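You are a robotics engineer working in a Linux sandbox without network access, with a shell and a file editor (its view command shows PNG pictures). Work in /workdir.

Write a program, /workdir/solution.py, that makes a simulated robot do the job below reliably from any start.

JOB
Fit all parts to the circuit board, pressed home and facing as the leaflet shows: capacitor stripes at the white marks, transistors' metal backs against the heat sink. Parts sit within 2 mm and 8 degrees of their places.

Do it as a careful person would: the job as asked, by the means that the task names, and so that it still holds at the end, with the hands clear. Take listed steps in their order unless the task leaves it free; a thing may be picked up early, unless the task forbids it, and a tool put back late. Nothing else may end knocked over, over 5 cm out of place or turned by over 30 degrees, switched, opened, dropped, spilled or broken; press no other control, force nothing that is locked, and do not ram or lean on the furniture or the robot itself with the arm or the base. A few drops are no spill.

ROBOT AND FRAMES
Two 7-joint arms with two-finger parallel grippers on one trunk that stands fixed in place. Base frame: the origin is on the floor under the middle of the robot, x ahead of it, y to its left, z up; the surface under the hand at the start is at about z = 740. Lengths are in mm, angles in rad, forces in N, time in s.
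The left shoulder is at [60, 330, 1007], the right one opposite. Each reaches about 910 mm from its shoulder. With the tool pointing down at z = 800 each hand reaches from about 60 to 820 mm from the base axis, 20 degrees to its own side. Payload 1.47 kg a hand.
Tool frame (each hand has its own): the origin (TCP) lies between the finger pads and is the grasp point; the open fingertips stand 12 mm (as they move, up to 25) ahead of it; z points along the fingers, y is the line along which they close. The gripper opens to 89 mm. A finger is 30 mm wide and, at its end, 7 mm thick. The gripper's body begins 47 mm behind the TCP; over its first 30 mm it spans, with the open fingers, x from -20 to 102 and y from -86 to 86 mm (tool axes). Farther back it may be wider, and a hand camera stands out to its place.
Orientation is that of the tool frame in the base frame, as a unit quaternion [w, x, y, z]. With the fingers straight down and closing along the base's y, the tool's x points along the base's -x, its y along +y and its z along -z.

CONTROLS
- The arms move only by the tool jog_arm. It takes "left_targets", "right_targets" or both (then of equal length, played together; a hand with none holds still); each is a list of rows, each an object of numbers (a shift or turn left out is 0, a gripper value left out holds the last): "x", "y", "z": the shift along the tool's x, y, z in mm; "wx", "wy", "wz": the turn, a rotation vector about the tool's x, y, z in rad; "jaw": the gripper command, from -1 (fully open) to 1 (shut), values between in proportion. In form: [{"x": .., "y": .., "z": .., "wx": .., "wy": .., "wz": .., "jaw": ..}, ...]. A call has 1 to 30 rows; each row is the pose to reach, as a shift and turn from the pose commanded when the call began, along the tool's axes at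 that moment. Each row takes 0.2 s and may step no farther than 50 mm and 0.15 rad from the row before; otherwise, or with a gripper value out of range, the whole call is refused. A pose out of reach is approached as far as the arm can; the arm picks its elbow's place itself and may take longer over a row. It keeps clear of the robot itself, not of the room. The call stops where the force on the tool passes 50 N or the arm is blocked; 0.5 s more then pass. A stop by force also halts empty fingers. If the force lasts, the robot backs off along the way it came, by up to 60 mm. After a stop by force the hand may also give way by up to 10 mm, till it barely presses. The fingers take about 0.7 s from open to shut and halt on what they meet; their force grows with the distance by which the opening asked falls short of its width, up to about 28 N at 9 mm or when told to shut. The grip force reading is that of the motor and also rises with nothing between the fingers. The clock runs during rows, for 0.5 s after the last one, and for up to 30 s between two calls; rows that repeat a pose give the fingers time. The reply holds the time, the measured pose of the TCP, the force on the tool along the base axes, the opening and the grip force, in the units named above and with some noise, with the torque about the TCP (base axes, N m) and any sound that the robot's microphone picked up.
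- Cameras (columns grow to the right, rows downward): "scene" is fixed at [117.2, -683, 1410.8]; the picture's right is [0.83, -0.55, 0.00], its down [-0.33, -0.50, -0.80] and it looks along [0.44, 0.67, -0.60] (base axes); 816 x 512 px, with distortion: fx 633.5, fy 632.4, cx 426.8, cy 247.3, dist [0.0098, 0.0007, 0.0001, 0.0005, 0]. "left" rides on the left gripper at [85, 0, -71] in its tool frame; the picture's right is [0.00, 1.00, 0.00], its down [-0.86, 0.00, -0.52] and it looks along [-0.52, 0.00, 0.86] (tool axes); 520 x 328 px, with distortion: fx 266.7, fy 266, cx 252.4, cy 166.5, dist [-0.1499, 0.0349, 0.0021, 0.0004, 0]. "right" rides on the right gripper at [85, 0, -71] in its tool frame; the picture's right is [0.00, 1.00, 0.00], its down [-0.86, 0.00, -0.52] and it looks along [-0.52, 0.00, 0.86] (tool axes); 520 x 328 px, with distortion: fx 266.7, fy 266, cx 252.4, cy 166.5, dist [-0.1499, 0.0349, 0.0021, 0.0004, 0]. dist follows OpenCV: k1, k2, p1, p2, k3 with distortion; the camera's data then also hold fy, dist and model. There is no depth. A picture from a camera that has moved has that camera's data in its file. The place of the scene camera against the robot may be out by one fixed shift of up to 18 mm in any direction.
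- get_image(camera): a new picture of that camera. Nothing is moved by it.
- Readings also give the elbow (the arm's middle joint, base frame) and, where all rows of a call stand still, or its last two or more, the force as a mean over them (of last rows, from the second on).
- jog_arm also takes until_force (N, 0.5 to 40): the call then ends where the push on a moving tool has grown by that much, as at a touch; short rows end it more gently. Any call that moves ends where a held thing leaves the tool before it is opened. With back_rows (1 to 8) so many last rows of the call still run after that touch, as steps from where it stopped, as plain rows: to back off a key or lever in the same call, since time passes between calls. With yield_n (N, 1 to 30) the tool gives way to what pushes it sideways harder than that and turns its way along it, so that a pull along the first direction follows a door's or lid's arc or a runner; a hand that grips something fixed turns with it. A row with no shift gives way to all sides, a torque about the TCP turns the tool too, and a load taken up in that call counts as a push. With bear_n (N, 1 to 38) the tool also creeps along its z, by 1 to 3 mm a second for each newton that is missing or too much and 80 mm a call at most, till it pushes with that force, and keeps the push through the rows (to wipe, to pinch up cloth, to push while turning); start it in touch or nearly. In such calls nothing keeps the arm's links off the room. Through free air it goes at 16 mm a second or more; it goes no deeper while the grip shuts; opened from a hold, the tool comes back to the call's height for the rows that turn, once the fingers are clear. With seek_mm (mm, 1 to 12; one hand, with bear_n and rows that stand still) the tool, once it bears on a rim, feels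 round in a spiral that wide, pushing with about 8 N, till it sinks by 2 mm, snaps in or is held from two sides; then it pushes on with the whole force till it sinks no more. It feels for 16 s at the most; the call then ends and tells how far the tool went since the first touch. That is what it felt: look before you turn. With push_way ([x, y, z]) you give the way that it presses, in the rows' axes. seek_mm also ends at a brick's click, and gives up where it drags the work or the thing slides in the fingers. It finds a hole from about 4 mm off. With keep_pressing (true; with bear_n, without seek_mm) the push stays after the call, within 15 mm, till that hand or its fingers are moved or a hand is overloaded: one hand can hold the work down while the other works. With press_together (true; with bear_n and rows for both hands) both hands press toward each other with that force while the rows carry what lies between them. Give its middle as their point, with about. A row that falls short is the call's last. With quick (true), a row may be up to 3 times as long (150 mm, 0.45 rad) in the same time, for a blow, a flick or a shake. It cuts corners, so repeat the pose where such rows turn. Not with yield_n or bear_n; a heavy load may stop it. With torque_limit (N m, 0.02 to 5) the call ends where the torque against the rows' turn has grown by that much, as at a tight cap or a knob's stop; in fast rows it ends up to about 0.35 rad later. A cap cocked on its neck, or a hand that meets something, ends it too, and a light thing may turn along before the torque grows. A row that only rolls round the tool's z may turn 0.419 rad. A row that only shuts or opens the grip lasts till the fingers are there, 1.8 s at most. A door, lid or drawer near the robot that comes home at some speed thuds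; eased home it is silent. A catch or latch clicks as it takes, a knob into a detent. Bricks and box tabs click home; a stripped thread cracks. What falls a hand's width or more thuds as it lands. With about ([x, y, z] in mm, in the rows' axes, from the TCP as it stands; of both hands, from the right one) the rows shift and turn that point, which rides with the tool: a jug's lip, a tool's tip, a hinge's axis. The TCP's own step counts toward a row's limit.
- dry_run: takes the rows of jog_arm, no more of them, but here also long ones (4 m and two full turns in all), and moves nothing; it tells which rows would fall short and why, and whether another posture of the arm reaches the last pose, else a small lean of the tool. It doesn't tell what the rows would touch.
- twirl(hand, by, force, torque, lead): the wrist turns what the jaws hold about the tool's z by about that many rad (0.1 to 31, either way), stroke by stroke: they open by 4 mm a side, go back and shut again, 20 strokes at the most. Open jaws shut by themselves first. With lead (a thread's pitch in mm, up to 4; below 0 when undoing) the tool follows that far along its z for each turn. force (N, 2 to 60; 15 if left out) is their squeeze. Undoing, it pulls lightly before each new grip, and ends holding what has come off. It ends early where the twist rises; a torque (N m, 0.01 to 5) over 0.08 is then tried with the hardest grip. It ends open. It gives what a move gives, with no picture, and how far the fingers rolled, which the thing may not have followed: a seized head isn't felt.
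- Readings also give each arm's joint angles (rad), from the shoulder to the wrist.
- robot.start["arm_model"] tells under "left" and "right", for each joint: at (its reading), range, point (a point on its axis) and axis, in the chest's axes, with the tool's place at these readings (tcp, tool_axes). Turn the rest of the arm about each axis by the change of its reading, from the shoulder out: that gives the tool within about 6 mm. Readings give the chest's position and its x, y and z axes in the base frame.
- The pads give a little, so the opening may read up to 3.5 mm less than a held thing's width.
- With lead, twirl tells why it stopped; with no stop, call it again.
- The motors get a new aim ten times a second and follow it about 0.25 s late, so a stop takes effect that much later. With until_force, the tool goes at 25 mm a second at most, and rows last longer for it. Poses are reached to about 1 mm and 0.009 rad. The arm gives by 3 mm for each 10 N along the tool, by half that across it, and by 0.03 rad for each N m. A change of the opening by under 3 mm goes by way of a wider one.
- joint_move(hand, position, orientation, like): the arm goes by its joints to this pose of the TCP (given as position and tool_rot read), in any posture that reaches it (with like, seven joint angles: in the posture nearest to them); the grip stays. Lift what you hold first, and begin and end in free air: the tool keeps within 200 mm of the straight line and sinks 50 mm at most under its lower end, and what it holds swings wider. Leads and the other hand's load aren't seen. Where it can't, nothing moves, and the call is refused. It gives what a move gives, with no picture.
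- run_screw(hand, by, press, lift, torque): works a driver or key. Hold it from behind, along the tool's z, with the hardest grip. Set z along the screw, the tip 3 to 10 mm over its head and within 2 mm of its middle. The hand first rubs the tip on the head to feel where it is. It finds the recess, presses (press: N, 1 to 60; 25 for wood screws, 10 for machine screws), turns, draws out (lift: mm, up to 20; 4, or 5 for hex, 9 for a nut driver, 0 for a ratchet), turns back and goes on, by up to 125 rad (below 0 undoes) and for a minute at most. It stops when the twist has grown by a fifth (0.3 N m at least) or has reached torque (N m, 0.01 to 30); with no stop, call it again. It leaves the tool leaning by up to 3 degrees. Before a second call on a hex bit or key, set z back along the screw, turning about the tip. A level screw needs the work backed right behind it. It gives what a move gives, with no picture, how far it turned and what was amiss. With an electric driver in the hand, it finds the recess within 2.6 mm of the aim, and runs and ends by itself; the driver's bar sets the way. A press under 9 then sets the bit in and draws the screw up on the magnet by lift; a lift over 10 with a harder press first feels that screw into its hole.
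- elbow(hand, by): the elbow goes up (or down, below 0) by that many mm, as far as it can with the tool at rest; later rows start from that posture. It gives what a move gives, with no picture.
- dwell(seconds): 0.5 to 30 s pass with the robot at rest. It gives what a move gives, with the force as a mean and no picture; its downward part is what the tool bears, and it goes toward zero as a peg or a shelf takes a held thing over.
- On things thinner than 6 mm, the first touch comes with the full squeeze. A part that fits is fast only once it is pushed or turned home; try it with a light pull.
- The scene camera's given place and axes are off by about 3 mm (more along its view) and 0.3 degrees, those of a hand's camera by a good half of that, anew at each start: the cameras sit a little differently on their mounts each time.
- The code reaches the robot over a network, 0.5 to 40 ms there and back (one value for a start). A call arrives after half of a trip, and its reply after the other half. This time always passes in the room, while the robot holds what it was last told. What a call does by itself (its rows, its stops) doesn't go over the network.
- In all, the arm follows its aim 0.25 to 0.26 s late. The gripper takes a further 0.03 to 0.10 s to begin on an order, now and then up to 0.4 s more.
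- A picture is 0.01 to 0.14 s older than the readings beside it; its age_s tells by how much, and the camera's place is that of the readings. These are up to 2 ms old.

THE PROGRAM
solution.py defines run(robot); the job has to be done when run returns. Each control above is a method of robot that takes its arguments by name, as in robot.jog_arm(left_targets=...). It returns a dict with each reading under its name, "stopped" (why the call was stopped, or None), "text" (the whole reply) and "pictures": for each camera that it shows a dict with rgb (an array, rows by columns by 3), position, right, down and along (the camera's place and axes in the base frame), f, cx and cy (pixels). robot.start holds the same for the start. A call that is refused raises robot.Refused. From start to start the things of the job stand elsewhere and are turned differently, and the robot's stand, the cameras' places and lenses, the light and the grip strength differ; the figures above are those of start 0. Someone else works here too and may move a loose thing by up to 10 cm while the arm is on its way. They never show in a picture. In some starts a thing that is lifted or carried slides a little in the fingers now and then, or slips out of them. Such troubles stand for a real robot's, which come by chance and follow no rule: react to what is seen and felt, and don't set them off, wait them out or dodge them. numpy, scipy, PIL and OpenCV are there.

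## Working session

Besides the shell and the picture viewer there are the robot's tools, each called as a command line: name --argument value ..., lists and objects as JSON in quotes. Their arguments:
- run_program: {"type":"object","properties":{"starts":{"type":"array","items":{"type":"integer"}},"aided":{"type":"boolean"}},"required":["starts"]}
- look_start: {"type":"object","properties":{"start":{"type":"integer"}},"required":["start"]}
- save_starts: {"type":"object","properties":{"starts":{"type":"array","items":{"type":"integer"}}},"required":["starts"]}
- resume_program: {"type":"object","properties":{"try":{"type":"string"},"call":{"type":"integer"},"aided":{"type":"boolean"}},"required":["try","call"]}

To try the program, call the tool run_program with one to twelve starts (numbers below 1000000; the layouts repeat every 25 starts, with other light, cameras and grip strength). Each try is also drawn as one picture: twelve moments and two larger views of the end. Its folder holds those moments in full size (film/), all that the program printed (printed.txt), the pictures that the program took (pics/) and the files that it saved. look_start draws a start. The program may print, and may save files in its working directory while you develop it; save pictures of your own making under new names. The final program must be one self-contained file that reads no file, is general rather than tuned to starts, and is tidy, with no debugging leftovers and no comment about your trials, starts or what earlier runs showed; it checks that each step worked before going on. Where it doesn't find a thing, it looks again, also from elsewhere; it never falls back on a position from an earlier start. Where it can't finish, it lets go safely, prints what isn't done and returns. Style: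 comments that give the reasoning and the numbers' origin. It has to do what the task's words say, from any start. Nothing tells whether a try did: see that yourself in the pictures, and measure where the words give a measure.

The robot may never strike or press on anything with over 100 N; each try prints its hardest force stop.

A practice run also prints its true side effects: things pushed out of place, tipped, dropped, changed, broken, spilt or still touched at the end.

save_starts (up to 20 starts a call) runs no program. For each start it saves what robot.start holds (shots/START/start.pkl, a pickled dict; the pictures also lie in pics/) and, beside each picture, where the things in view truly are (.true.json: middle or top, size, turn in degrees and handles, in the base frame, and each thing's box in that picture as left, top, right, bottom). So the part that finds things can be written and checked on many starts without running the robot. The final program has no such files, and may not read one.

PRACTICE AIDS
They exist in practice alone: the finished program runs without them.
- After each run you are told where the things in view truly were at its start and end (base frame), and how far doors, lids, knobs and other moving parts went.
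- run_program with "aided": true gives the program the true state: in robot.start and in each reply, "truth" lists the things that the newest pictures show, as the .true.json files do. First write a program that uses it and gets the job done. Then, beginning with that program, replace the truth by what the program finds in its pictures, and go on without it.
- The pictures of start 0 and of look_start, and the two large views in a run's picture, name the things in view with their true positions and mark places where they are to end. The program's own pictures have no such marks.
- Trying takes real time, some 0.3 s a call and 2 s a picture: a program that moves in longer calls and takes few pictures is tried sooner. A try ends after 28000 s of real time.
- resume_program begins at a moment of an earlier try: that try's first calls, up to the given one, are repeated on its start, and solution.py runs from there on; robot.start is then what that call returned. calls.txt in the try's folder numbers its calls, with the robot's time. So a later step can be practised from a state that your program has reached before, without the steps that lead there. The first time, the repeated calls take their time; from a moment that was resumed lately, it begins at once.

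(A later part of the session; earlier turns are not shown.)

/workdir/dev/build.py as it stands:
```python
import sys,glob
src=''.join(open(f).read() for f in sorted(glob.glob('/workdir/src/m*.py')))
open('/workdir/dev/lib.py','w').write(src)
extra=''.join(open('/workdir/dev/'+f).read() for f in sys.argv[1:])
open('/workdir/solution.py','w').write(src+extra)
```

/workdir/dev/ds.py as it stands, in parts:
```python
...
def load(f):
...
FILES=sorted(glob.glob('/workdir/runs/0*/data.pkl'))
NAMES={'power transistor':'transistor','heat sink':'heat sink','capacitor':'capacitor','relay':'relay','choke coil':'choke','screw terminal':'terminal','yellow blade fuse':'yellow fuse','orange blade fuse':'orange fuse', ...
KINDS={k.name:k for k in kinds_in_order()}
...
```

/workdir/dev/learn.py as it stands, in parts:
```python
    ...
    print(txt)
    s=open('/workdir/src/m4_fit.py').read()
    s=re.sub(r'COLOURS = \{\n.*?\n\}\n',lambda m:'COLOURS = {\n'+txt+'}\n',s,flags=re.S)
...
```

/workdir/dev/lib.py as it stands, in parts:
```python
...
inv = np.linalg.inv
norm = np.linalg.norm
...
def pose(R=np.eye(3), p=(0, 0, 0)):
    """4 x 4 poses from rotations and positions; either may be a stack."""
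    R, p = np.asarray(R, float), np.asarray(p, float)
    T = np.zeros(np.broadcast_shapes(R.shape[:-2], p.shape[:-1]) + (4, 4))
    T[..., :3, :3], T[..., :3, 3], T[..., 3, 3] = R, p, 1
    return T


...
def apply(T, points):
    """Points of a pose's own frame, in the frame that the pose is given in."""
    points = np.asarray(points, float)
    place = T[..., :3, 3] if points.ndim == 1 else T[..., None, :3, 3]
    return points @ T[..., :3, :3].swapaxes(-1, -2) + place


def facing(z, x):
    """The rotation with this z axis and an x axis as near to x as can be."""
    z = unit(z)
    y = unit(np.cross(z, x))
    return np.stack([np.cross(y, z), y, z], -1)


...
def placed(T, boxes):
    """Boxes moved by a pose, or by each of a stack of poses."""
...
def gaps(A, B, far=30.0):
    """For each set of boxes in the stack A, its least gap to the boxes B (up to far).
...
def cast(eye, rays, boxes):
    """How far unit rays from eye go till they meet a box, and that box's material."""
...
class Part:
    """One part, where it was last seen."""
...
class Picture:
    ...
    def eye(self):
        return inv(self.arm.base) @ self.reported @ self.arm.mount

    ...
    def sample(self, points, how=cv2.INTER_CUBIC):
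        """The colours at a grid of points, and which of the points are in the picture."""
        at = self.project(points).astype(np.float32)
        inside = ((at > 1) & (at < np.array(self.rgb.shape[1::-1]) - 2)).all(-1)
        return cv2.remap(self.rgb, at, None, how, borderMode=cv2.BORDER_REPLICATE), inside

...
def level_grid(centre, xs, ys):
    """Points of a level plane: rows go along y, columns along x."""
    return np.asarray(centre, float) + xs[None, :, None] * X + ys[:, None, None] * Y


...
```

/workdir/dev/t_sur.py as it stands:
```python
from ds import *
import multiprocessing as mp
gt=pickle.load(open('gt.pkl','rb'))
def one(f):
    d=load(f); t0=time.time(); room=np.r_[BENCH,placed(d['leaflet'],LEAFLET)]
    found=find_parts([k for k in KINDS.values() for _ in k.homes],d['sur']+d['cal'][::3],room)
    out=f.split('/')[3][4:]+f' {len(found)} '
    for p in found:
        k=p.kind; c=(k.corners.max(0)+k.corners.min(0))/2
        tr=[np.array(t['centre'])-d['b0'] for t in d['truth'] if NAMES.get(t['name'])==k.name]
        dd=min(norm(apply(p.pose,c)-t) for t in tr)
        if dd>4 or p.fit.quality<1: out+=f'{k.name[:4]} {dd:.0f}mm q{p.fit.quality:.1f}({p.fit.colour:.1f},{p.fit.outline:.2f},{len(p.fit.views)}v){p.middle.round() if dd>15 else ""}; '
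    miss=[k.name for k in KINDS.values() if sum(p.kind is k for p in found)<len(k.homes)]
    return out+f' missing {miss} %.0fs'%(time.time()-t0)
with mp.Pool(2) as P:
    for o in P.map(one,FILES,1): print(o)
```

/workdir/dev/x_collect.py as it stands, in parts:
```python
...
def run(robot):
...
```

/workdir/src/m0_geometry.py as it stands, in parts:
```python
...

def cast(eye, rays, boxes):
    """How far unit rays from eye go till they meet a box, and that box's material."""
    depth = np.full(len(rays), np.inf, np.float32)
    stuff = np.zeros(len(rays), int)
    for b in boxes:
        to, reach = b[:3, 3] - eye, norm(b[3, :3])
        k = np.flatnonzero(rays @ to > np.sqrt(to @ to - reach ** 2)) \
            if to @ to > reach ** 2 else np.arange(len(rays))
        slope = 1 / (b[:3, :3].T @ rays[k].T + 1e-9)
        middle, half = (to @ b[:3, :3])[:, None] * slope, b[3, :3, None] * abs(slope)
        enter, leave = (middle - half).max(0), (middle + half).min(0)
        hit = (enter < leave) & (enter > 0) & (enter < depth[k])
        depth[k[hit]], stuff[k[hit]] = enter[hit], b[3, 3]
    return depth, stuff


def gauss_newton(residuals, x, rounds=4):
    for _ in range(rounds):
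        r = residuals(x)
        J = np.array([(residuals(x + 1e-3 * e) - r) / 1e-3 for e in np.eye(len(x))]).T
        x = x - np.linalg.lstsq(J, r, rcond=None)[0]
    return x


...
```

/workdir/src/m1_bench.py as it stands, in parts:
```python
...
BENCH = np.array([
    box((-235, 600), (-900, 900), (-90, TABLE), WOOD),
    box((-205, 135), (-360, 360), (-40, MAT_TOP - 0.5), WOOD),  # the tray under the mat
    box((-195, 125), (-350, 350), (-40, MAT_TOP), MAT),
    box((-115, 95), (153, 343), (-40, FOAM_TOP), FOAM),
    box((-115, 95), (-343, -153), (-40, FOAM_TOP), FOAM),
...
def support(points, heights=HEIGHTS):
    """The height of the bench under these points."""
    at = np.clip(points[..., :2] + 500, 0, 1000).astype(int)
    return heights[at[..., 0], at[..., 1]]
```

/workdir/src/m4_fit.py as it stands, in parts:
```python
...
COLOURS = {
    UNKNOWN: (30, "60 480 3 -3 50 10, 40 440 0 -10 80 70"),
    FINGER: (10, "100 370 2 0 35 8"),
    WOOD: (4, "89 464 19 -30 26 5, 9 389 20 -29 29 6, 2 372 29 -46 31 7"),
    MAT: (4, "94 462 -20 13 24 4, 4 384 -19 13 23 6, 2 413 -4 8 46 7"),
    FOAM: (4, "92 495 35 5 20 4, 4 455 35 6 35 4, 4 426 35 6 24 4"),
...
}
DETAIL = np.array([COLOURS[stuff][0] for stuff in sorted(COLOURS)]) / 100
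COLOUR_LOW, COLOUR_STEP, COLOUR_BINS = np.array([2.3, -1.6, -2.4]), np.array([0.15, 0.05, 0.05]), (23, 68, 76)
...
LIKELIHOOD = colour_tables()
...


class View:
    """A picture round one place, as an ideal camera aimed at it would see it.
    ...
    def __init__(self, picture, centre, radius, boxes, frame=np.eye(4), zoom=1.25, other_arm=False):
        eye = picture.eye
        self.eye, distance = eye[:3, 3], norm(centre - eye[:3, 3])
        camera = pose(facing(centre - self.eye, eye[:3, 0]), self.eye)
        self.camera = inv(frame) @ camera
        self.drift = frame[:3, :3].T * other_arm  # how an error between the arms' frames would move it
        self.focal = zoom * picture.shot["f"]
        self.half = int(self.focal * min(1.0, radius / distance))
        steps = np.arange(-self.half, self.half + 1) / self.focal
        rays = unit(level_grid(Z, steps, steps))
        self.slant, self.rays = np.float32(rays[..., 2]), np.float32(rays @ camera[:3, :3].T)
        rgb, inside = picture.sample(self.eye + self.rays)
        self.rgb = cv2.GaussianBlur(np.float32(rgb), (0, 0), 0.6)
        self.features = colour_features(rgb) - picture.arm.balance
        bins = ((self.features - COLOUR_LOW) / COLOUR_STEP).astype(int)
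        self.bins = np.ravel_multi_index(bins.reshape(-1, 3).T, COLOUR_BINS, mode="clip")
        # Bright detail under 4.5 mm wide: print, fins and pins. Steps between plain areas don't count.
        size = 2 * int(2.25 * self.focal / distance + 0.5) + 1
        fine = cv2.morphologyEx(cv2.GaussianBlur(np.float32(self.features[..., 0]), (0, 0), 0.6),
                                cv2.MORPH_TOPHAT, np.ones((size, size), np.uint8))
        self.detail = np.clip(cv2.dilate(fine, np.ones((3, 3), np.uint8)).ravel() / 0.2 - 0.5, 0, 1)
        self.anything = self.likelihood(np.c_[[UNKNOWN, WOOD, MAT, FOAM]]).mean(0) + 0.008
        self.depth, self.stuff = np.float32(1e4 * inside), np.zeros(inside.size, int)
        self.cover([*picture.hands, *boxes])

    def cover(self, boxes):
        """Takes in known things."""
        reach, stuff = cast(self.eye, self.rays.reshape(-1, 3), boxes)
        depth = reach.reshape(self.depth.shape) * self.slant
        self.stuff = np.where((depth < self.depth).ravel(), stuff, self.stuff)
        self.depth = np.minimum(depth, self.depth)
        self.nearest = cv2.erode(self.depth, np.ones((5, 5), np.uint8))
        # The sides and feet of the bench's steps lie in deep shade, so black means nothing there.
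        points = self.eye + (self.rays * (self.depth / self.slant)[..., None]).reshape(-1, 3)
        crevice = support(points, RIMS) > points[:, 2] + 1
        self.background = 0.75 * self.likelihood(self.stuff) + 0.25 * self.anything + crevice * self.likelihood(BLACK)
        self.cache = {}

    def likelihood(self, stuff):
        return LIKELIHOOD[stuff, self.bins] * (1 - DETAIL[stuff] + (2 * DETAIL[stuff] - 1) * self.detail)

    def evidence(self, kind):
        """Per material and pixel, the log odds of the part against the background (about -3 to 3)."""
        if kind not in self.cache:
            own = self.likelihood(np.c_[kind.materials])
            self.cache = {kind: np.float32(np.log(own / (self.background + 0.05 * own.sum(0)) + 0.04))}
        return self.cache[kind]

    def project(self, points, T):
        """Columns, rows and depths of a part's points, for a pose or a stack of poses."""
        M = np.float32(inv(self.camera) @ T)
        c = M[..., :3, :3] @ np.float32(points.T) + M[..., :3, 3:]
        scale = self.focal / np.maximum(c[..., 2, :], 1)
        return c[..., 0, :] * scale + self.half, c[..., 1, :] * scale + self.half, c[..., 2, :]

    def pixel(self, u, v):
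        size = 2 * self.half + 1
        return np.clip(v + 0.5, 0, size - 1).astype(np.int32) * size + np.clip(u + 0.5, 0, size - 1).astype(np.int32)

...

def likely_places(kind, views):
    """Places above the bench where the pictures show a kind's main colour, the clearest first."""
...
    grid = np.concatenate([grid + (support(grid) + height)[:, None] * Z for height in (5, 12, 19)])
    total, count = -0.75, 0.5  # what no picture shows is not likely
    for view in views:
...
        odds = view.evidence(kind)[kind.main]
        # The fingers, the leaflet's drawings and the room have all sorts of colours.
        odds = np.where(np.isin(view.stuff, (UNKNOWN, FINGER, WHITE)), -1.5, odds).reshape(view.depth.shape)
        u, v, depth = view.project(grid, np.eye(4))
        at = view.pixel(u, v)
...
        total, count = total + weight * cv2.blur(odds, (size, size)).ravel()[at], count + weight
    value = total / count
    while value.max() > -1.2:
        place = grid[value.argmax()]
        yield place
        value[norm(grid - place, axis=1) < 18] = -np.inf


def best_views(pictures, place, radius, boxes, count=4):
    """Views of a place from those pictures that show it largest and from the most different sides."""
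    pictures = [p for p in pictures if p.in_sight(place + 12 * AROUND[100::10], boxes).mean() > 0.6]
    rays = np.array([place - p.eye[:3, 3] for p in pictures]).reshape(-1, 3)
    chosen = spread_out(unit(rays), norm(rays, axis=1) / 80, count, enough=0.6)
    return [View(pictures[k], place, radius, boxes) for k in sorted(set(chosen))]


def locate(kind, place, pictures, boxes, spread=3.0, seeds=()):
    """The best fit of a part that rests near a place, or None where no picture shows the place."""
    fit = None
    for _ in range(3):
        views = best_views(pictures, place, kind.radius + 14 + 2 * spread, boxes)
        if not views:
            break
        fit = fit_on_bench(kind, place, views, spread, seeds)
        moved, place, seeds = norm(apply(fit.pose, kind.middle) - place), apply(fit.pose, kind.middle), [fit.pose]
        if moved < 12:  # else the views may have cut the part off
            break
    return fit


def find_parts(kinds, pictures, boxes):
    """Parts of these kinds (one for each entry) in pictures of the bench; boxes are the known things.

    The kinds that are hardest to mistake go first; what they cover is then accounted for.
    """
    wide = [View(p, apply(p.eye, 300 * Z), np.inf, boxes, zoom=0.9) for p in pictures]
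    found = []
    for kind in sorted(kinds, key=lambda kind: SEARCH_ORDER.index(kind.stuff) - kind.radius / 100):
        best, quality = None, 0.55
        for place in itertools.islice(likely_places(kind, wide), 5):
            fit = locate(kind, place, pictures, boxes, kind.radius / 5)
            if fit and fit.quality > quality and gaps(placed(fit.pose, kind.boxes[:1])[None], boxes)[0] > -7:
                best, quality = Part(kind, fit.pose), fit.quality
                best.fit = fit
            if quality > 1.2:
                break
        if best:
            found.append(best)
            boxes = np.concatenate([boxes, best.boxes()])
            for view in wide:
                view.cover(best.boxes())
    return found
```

```bash
cd /workdir; export OMP_NUM_THREADS=1 OPENBLAS_NUM_THREADS=1; python3 - <<'E'
import re
s=open('src/m4_fit.py').read()
s=s.replace("SEARCH_ORDER = [FINS, BLUE, GREEN, YELLOW, ORANGE, COPPER, RED, BLACK]\n","")
s=s.replace('''        self.anything = self.likelihood(np.c_[[UNKNOWN, WOOD, MAT, FOAM]]).mean(0) + 0.008
        self.depth, self.stuff = np.float32(1e4 * inside), np.zeros(inside.size, int)
        self.cover([*picture.hands, *boxes])

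    def cover(self, boxes):
        """Takes in known things."""
        reach, stuff = cast(self.eye, self.rays.reshape(-1, 3), boxes)
        depth = reach.reshape(self.depth.shape) * self.slant
        self.stuff = np.where((depth < self.depth).ravel(), stuff, self.stuff)
        self.depth = np.minimum(depth, self.depth)
''','''        reach, self.stuff = cast(place, rays, [*picture.hands, *boxes])
        reach = np.minimum(reach, 1e4)
        self.depth = reach.reshape(inside.shape) * slant * inside
''')
s=s.replace('''        self.eye, distance = eye[:3, 3], norm(centre - eye[:3, 3])
        camera = pose(facing(centre - self.eye, eye[:3, 0]), self.eye)''','''        place, distance = eye[:3, 3], norm(centre - eye[:3, 3])
        camera = pose(facing(centre - place, eye[:3, 0]), place)''')
s=s.replace('''        self.slant, self.rays = np.float32(rays[..., 2]), np.float32(rays @ camera[:3, :3].T)
        rgb, inside = picture.sample(self.eye + self.rays)
''','''        slant, rays = np.float32(rays[..., 2]), np.float32(rays.reshape(-1, 3) @ camera[:3, :3].T)
        rgb, inside = picture.sample(place + rays.reshape(*slant.shape, 3))
''')
s=s.replace('''        points = self.eye + (self.rays * (self.depth / self.slant)[..., None]).reshape(-1, 3)
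''','''        points = place + rays * reach[:, None]
''')
s=s.replace('''        self.background = 0.75 * self.likelihood(self.stuff) + 0.25 * self.anything + crevice * self.likelihood(BLACK)
''','''        self.background = (0.75 * self.likelihood(self.stuff) + crevice * self.likelihood(BLACK) + 0.002
                           + 0.25 * self.likelihood(np.c_[[UNKNOWN, WOOD, MAT, FOAM]]).mean(0))
''')
s=s.replace("DETAIL = np.array([COLOURS[stuff][0] for stuff in sorted(COLOURS)]) / 100","DETAIL = np.float32([COLOURS[stuff][0] / 100 for stuff in sorted(COLOURS)])")
a=s.index("def likely_places("); b=s.index("def best_views(")
s=s[:a]+'''def colour_votes(kinds, pictures, boxes):
    """Places above the bench, and for each kind how clearly the pictures show its main colour there."""
    grid = level_grid((0, 0, 0), np.arange(-220, 320, 4.0), np.arange(-540, 540, 4.0)).reshape(-1, 3)
    grid = np.concatenate([grid + (support(grid) + height)[:, None] * Z for height in (4, 11, 18, 24)])
    total, count = np.full((len(kinds), len(grid)), -0.75), 0.5  # what no picture shows is not likely
    for picture in pictures:
        view = View(picture, apply(picture.eye, 300 * Z), np.inf, boxes, zoom=0.9)
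        u, v, depth = view.project(grid, np.eye(4))
        at = view.pixel(u, v)
        weight = (1 < depth) * (depth < view.nearest.ravel()[at] + 3) * np.minimum(1, 330 / abs(depth)) ** 3
        count = count + weight
        # The fingers, the leaflet's drawings and the room have all sorts of colours.
        gaudy = np.isin(view.stuff, (UNKNOWN, FINGER, WHITE))
        for row, kind in zip(total, kinds):
            size = int(view.focal / 300 * kind.boxes[0, 3, :3].prod() ** (1 / 3))  # the part's core, from 300 mm
            odds = np.where(gaudy, -1.5, view.evidence(kind)[kind.main]).reshape(view.depth.shape)
            row += weight * cv2.blur(odds, (size, size)).ravel()[at]
    return grid, total / count


'''+s[b:]
a=s.index("def find_parts(")
s=s[:a]+'''def find_parts(wanted, pictures, boxes):
    """Parts in pictures of the bench, as many as wanted gives for each kind; boxes are the known things.

    The kinds that are hardest to mistake go first; what they cover is then accounted for.
    """
    found = []
    for colours in ((FINS, BLUE, GREEN), (YELLOW, ORANGE, COPPER, RED), (BLACK,)):
        kinds = sorted((k for k in wanted if wanted[k] and k.stuff in colours), key=lambda k: -k.radius)
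        grid, votes = colour_votes(kinds, pictures if kinds else [], boxes)
        for kind, value in zip(kinds, votes):
            needed, doubtful = wanted[kind], []
            for _ in range(needed + 5):
                for part in found:
                    inside = abs(apply(inv(part.boxes()[0] * [[1], [1], [1], [0]] + np.diag([0, 0, 0, 1])), grid))
                    value[(inside < part.kind.boxes[0, 3, :3] + 6).all(1)] = -np.inf
                place = grid[value.argmax()]
                if not needed or value.max() < -1.3:
                    break
                value[norm(grid - place, axis=1) < 18] = -np.inf
                fit = locate(kind, place, pictures, boxes, kind.radius / 5)
                if fit and fit.quality > 0.8 and gaps(placed(fit.pose, kind.boxes[:1])[None], boxes)[0] > -6:
                    found.append(Part(kind, fit.pose))
                    found[-1].fit = fit
                    boxes, needed = np.concatenate([boxes, found[-1].boxes()]), needed - 1
    return found
'''
s=s.replace('''                    inside = abs(apply(inv(part.boxes()[0] * [[1], [1], [1], [0]] + np.diag([0, 0, 0, 1])), grid))
                    value[(inside < part.kind.boxes[0, 3, :3] + 6).all(1)] = -np.inf
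''','''                    near = np.flatnonzero(value > -1.3)
                    off = abs(apply(inv(part.pose), grid[near]) - part.kind.middle) - part.kind.boxes[0, 3, :3]
                    value[near[off.max(1) < 6]] = -np.inf
''').replace("needed, doubtful = wanted[kind], []","needed = wanted[kind]")
s=s.replace("        if moved < 12:  # else the views may have cut the part off","        if moved < 12 or fit.quality < 0.4:  # else the views may have cut the part off")
open('src/m4_fit.py','w').write(s)
s=open('dev/t_sur.py').read()
s=s.replace("[k for k in KINDS.values() for _ in k.homes]","{k:len(k.homes) for k in KINDS.values()}")
s=s.replace("with mp.Pool(2) as P:","if len(sys.argv)>1:\n    import cProfile,pstats; cProfile.run('one(FILES[0])','/tmp/prof'); pstats.Stats('/tmp/prof').sort_stats('tottime').print_stats(12); sys.exit()\nwith mp.Pool(2) as P:")
open('dev/t_sur.py','w').write(s)
E
python3 dev/build.py x_collect.py; cd dev; python3 t_sur.py p | tail -18 | cut -c1-130;  python3 t_sur.py
```

```text
   Ordered by: internal time
   List reduced from 264 to 12 due to restriction <12>

   ncalls  tottime  percall  cumtime  percall filename:lineno(function)
      498   14.681    0.029   17.449    0.035 /workdir/dev/lib.py:125(cast)
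    16189    3.907    0.000    5.120    0.000 /workdir/dev/lib.py:722(project)
   151208    3.710    0.000    3.710    0.000 {method 'reduce' of 'numpy.ufunc' objects}
     4025    2.962    0.001    8.465    0.002 /workdir/dev/lib.py:790(match_edges)
      240    2.424    0.010    6.347    0.026 /workdir/dev/lib.py:738(quick_scores)
    12195    2.127    0.000    2.127    0.000 {remap}
      110    2.061    0.019   23.371    0.212 /workdir/dev/lib.py:680(__init__)
      524    2.016    0.004    2.016    0.004 /workdir/dev/lib.py:712(likelihood)
      508    1.487    0.003    1.638    0.003 /workdir/dev/lib.py:465(project)
     2774    1.164    0.000    1.772    0.001 /workdir/dev/lib.py:338(hidden)
      610    0.793    0.001    1.100    0.002 /workdir/dev/lib.py:215(support)


start0 14 tran 5mm q1.1(0.6,0.56,3v); tran 6mm q1.2(1.0,0.43,3v);  missing ['capacitor'] 41s
start11 14 chok 271mm q0.9(1.7,0.30,4v)[ 112. -180.  -15.];  missing ['orange fuse'] 45s
start18 11 chok 294mm q0.8(1.1,0.28,3v)[ 146. -195.  -21.];  missing ['transistor', 'orange fuse'] 57s
start2 12 logi 4mm q1.5(2.0,0.60,4v); chok 241mm q1.0(1.8,0.36,4v)[ 116. -199.  -16.]; rela 1mm q1.0(0.6,0.55,4v);  missing ['transistor', 'orange fuse'] 59s
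start22 14  missing ['transistor'] 54s
start24 14 tran 1mm q0.9(0.6,0.58,4v); tran 313mm q1.4(1.0,0.51,4v)[193. -60.  -7.]; tran 629mm q0.9(2.2,0.33,1v)[-158. -431.  -16.]; tran 616mm q1.1(0.6,0.37,1v)[-156. -419.  -15.];  missing ['relay'] 57s
start3 15  missing [] 61s
start4 11 chok 389mm q0.9(1.4,0.30,4v)[140. -60. -19.];  missing ['transistor', 'capacitor', 'orange fuse'] 55s
start7 14  missing ['transistor'] 50s
start8 12 term 5mm q1.5(2.2,0.52,4v); chok 273mm q1.0(1.7,0.35,4v)[ 113. -163.  -10.];  missing ['transistor', 'orange fuse'] 62s
start9 15  missing [] 59s
```

```bash
cd /workdir; export OMP_NUM_THREADS=1 OPENBLAS_NUM_THREADS=1; python3 - <<'E'
s=open('src/m0_geometry.py').read()
a=s.index("def cast("); b=s.index("def gauss_newton")
s=s[:a]+'''def cast(eye, rays, boxes):
    """How far unit rays from eye go till they meet a box (10 m at most), and that box's material."""
    rays, depth, stuff = np.float32(rays.T), np.full(len(rays), 1e4, np.float32), np.zeros(len(rays), int)
    for b in np.float32(boxes):
        to, reach = b[:3, 3] - np.float32(eye), norm(b[3, :3])
        k = np.flatnonzero(to @ rays > (np.sqrt(to @ to - reach ** 2) if to @ to > reach ** 2 else -np.inf))
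        if len(k):
            slope = 1 / (b[:3, :3].T @ rays[:, k] + 1e-9)
            middle, half = (to @ b[:3, :3])[:, None] * slope, b[3, :3, None] * abs(slope)
            enter, leave = (middle - half).max(0), (middle + half).min(0)
            hit = (enter < leave) & (enter > 0) & (enter < depth[k])
            depth[k[hit]], stuff[k[hit]] = enter[hit], b[3, 3]
    return depth, stuff


'''+s[b:]
open('src/m0_geometry.py','w').write(s)
s=open('src/m4_fit.py').read()
s=s.replace('''        slant, rays = np.float32(rays[..., 2]), np.float32(rays.reshape(-1, 3) @ camera[:3, :3].T)
        rgb, inside = picture.sample(place + rays.reshape(*slant.shape, 3))
''','''        slant, rays = np.float32(rays[..., 2]), np.float32(rays @ camera[:3, :3].T)
        rgb, inside = picture.sample(place + rays)
''')
s=s.replace('''        reach, self.stuff = cast(place, rays, [*picture.hands, *boxes])
        reach = np.minimum(reach, 1e4)
        self.depth = reach.reshape(inside.shape) * slant * inside
''','''        # One ray serves four pixels, to save time.
        reach, stuff = (a.reshape(self.half + 1, -1).repeat(2, 0).repeat(2, 1)[1:, 1:]
                        for a in cast(place, rays[::2, ::2].reshape(-1, 3), [*picture.hands, *boxes]))
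        self.depth, self.stuff = reach * slant * inside, stuff.ravel()
''')
s=s.replace("points = place + rays * reach[:, None]","points = (place + rays * reach[..., None]).reshape(-1, 3)")
a=s.index("    found = []\n    for colours in")
s=s[:a]+'''    found = []

    def accept(kind, fit):
        known = np.concatenate([boxes] + [part.boxes() for part in found])
        if sum(part.kind is kind for part in found) < wanted[kind] and gaps(placed(fit.pose, kind.boxes[:1])[None], known) > -6:
            found.append(Part(kind, fit.pose))
            found[-1].fit = fit

    for colours in ((FINS, BLUE, GREEN), (YELLOW, ORANGE, RED, COPPER), (BLACK,)):
        kinds = sorted((k for k in wanted if wanted[k] and k.stuff in colours),
                       key=lambda k: (colours.index(k.stuff), -k.radius))
        grid, votes = colour_votes(kinds, pictures if kinds else [], np.concatenate([boxes] + [p.boxes() for p in found]))
        for kind, value in zip(kinds, votes):
            doubtful = []
            for _ in range(wanted[kind] + 4):
                for part in found:
                    near = np.flatnonzero(value > -1.3)
                    off = abs(apply(inv(part.pose), grid[near]) - part.kind.middle) - part.kind.boxes[0, 3, :3]
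                    value[near[off.max(1) < 4]] = -np.inf
                place = grid[value.argmax()]
                if sum(part.kind is kind for part in found) == wanted[kind] or value.max() < -1.3:
                    break
                value[norm(grid - place, axis=1) < 18] = -np.inf
                fit = locate(kind, place, pictures, np.concatenate([boxes] + [p.boxes() for p in found]), kind.radius / 5)
                if fit and fit.quality > 1.2:
                    accept(kind, fit)
                elif fit and fit.quality > 0.8:
                    doubtful.append(fit)
            for fit in sorted(doubtful, key=lambda f: -f.quality):
                accept(kind, fit)
    return found
'''
open('src/m4_fit.py','w').write(s)
E
python3 dev/build.py x_collect.py; cd dev; cat > t_conf.py <<'E'
from ds import *
import multiprocessing as mp, collections
gt=pickle.load(open('gt.pkl','rb'))
PAIRS=[('choke','orange fuse'),('choke','heat sink'),('orange fuse','choke'),('yellow fuse','heat sink'),('yellow fuse','choke'),('transistor','relay'),('transistor','logic card'),('relay','capacitor'),('relay','logic card'),('logic card','relay'),('transistor','capacitor'),('transistor','choke')]
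def one(f):
    d=load(f); out=[]
    for n,(t,ps) in enumerate(d['close']):
        tn=NAMES[t['name']]
        for a in [a for a,b in PAIRS if b==tn]+[tn]:
            fit=locate(KINDS[a],apply(gt[f,n],KINDS[tn].middle),ps,BENCH)
            if fit: out.append((a,tn,fit.colour,fit.outline))
    return out
with mp.Pool(2) as P: R=sum(P.map(one,FILES[:8],1),[])
D=collections.defaultdict(list)
for a,b,c,o in R: D[a,b].append((c,o))
for (a,b),v in sorted(D.items()):
    v=np.array(v); print(f'{a:12s} on {b:12s}', *(('min',v.min(0),'med',np.median(v,0)) if a==b else ('max',v.max(0),'best',v[(v[:,0].clip(0)*v[:,1]).argmax()])))
E
python3 t_conf.py;  python3 t_sur.py
```

```text
capacitor    on capacitor    min [1.36 0.26] med [2.1  0.45]
choke        on choke        min [1.81 0.37] med [2.   0.45]
choke        on heat sink    max [1.79 0.41] best [1.52 0.41]
choke        on orange fuse  max [1.88 0.24] best [1.88 0.23]
heat sink    on heat sink    min [2.33 0.43] med [2.47 0.5 ]
logic card   on logic card   min [2.15 0.43] med [2.26 0.47]
logic card   on relay        max [0.1  0.18] best [0.1  0.16]
orange fuse  on choke        max [0.68 0.3 ] best [0.68 0.3 ]
orange fuse  on orange fuse  min [2.14 0.43] med [2.47 0.49]
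relay        on capacitor    max [1.21 0.42] best [1.21 0.42]
relay        on logic card   max [-1.34  0.17] best [-1.62  0.11]
relay        on relay        min [0.7  0.44] med [1.26 0.51]
terminal     on terminal     min [2.04 0.46] med [2.29 0.57]
transistor   on capacitor    max [1.98 0.3 ] best [1.98 0.23]
transistor   on choke        max [2.   0.33] best [2.   0.23]
transistor   on logic card   max [0.75 0.39] best [0.75 0.35]
transistor   on relay        max [2.31 0.25] best [2.16 0.23]
transistor   on transistor   min [0.72 0.45] med [1.34 0.49]
yellow fuse  on choke        max [-0.2  0.3] best [-0.24  0.23]
yellow fuse  on heat sink    max [1.18 0.42] best [1.18 0.24]
yellow fuse  on yellow fuse  min [2.04 0.45] med [2.43 0.58]
start0 13 tran 5mm q1.0(0.6,0.54,3v);  missing ['transistor', 'capacitor'] 34s
start11 15  missing [] 41s
start18 12 chok 5mm q1.0(1.3,0.41,4v);  missing ['transistor'] 51s
start2 13 rela 1mm q1.0(0.6,0.55,4v);  missing ['transistor'] 44s
start22 12  missing ['transistor'] 43s
start24 14 tran 620mm q1.4(2.1,0.49,1v)[-159. -423.   -5.]; tran 625mm q1.6(1.2,0.55,1v)[-168. -428.  -16.]; tran 83mm q0.8(0.5,0.36,2v)[ 77. 226.  -2.]; tran 1mm q0.8(0.5,0.58,4v);  missing ['relay'] 45s
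start3 14  missing ['relay'] 50s
start4 12  missing ['transistor', 'capacitor'] 38s
start7 13  missing ['transistor'] 45s
start8 13 term 5mm q1.5(2.2,0.52,4v);  missing ['transistor'] 48s
start9 13  missing ['transistor'] 40s
```

```bash
cd /workdir; ls -la . src dev runs | head -100; wc src/*.py; cat dev/build.py
```

```text
.:
total 148
drwxr-xr-x  9 agent agent  4096 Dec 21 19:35 .
drwxr-xr-x 22 root  root   4096 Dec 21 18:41 ..
drwxr-xr-x  3 agent agent  4096 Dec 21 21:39 dev
drwxr-xr-x  2 agent agent  4096 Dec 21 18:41 pics
drwxr-xr-x 26 agent agent  4096 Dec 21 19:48 runs
drwxr-xr-x 27 agent agent  4096 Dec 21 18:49 shots
-rw-r--r--  1 agent agent 81446 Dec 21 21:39 solution.py
drwxr-xr-x  2 agent agent  4096 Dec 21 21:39 src
drwxr-xr-x  3 agent agent  4096 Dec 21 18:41 start0
-rw-r--r--  1 agent agent   567 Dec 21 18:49 tr.py
-rw-r--r--  1 agent agent 26885 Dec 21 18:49 truth.txt
drwxr-xr-x  2 agent agent  4096 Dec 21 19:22 v

dev:
total 312
drwxr-xr-x 3 agent agent  4096 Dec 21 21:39 .
drwxr-xr-x 9 agent agent  4096 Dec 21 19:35 ..
drwxr-xr-x 2 agent agent  4096 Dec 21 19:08 __pycache__
-rw-r--r-- 1 agent agent  3103 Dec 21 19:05 ba0.py
-rw-r--r-- 1 agent agent  1057 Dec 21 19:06 ba1.py
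-rw-r--r-- 1 agent agent  1500 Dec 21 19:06 ba2.py
-rw-r--r-- 1 agent agent  3794 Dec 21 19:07 base0.py
-rw-r--r-- 1 agent agent   254 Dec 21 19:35 build.py
-rw-r--r-- 1 agent agent  1880 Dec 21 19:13 cam0.py
-rw-r--r-- 1 agent agent   622 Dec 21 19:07 crops.py
-rw-r--r-- 1 agent agent  2698 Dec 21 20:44 ds.py
-rw-r--r-- 1 agent agent 72793 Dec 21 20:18 fits.pkl
-rw-r--r-- 1 agent agent 24957 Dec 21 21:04 gt.pkl
-rw-r--r-- 1 agent agent  1586 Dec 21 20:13 gt.py
-rw-r--r-- 1 agent agent  1754 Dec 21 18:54 kin0.py
-rw-r--r-- 1 agent agent  3529 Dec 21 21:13 learn.py
-rw-r--r-- 1 agent agent 78923 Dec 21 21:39 lib.py
-rw-r--r-- 1 agent agent   654 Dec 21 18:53 mont.py
-rw-r--r-- 1 agent agent  1116 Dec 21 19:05 pnp0.py
lrwxrwxrwx 1 agent agent     7 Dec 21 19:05 runs -> ../runs
-rw-r--r-- 1 agent agent  1419 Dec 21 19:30 sock.py
-rw-r--r-- 1 agent agent   724 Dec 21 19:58 t1.py
-rw-r--r-- 1 agent agent   880 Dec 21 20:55 t10.py
-rw-r--r-- 1 agent agent  1262 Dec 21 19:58 t2.py
-rw-r--r-- 1 agent agent   557 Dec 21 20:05 t3.py
-rw-r--r-- 1 agent agent  1905 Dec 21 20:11 t4.py
-rw-r--r-- 1 agent agent   403 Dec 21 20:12 t5.py
-rw-r--r-- 1 agent agent   862 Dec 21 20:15 t6.py
-rw-r--r-- 1 agent agent   507 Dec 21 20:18 t7.py
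-rw-r--r-- 1 agent agent   540 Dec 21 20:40 t8.py
-rw-r--r-- 1 agent agent  1382 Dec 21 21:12 t9.py
-rw-r--r-- 1 agent agent  1026 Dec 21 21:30 t_conf.py
-rw-r--r-- 1 agent agent  1563 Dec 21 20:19 t_fit.py
-rw-r--r-- 1 agent agent  2206 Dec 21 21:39 t_plan.py
-rw-r--r-- 1 agent agent  1098 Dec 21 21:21 t_sur.py
-rw-r--r-- 1 agent agent  2523 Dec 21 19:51 x_collect.py
-rw-r--r-- 1 agent agent   819 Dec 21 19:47 x_room.py

runs:
total 104
drwxr-xr-x 26 agent agent 4096 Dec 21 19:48 .
drwxr-xr-x  9 agent agent 4096 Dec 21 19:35 ..
drwxr-xr-x  4 agent agent 4096 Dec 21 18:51 003_start5
drwxr-xr-x  4 agent agent 4096 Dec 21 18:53 004_start5
drwxr-xr-x  4 agent agent 4096 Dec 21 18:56 005_start5
drwxr-xr-x  4 agent agent 4096 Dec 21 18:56 005_start6
drwxr-xr-x  4 agent agent 4096 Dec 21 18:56 005_start7
drwxr-xr-x  4 agent agent 4096 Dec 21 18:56 005_start8
drwxr-xr-x  4 agent agent 4096 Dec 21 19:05 006_start10
drwxr-xr-x  4 agent agent 4096 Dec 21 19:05 006_start5
drwxr-xr-x  4 agent agent 4096 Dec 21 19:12 007_start5
drwxr-xr-x  4 agent agent 4096 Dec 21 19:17 008_start5
drwxr-xr-x  4 agent agent 4096 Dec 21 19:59 009_start0
drwxr-xr-x  4 agent agent 4096 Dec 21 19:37 009_start1
drwxr-xr-x  4 agent agent 4096 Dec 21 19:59 009_start11
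drwxr-xr-x  4 agent agent 4096 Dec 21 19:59 009_start18
drwxr-xr-x  4 agent agent 4096 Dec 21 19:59 009_start2
drwxr-xr-x  4 agent agent 4096 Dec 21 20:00 009_start22
drwxr-xr-x  4 agent agent 4096 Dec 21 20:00 009_start24
drwxr-xr-x  4 agent agent 4096 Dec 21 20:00 009_start3
drwxr-xr-x  4 agent agent 4096 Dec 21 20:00 009_start4
drwxr-xr-x  4 agent agent 4096 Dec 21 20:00 009_start7
drwxr-xr-x  4 agent agent 4096 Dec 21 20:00 009_start8
drwxr-xr-x  4 agent agent 4096 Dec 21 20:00 009_start9
drwxr-xr-x  4 agent agent 4096 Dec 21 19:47 010_start1
drwxr-xr-x  4 agent agent 4096 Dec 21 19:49 011_start1

src:
total 100
drwxr-xr-x 2 agent agent  4096 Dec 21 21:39 .
drwxr-xr-x 9 agent agent  4096 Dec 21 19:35 ..
-rw-r--r-- 1 agent agent  6249 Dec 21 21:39 m0_geometry.py
-rw-r--r-- 1 agent agent  3108 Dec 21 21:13 m1_bench.py
-rw-r--r-- 1 agent agent 12225 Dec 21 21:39 m2_parts.py
-rw-r--r-- 1 agent agent  8849 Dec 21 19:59 m3_picture.py
-rw-r--r-- 1 agent agent 20639 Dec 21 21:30 m4_fit.py
-rw-r--r-- 1 agent agent 13727 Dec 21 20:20 m5_arm.py
-rw-r--r-- 1 agent agent  3766 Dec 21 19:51 m6_cell.py
-rw-r--r-- 1 agent agent 10360 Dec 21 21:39 m7_plan.py
  157   948  6249 src/m0_geometry.py
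   62   466  3108 src/m1_bench.py
  230  1612 12225 src/m2_parts.py
  179  1229  8849 src/m3_picture.py
  386  3005 20639 src/m4_fit.py
  283  1803 13727 src/m5_arm.py
   75   438  3766 src/m6_cell.py
  191  1388 10360 src/m7_plan.py
 1563 10889 78923 total
import sys,glob
src=''.join(open(f).read() for f in sorted(glob.glob('/workdir/src/m*.py')))
open('/workdir/dev/lib.py','w').write(src)
extra=''.join(open('/workdir/dev/'+f).read() for f in sys.argv[1:])
open('/workdir/solution.py','w').write(src+extra)
```

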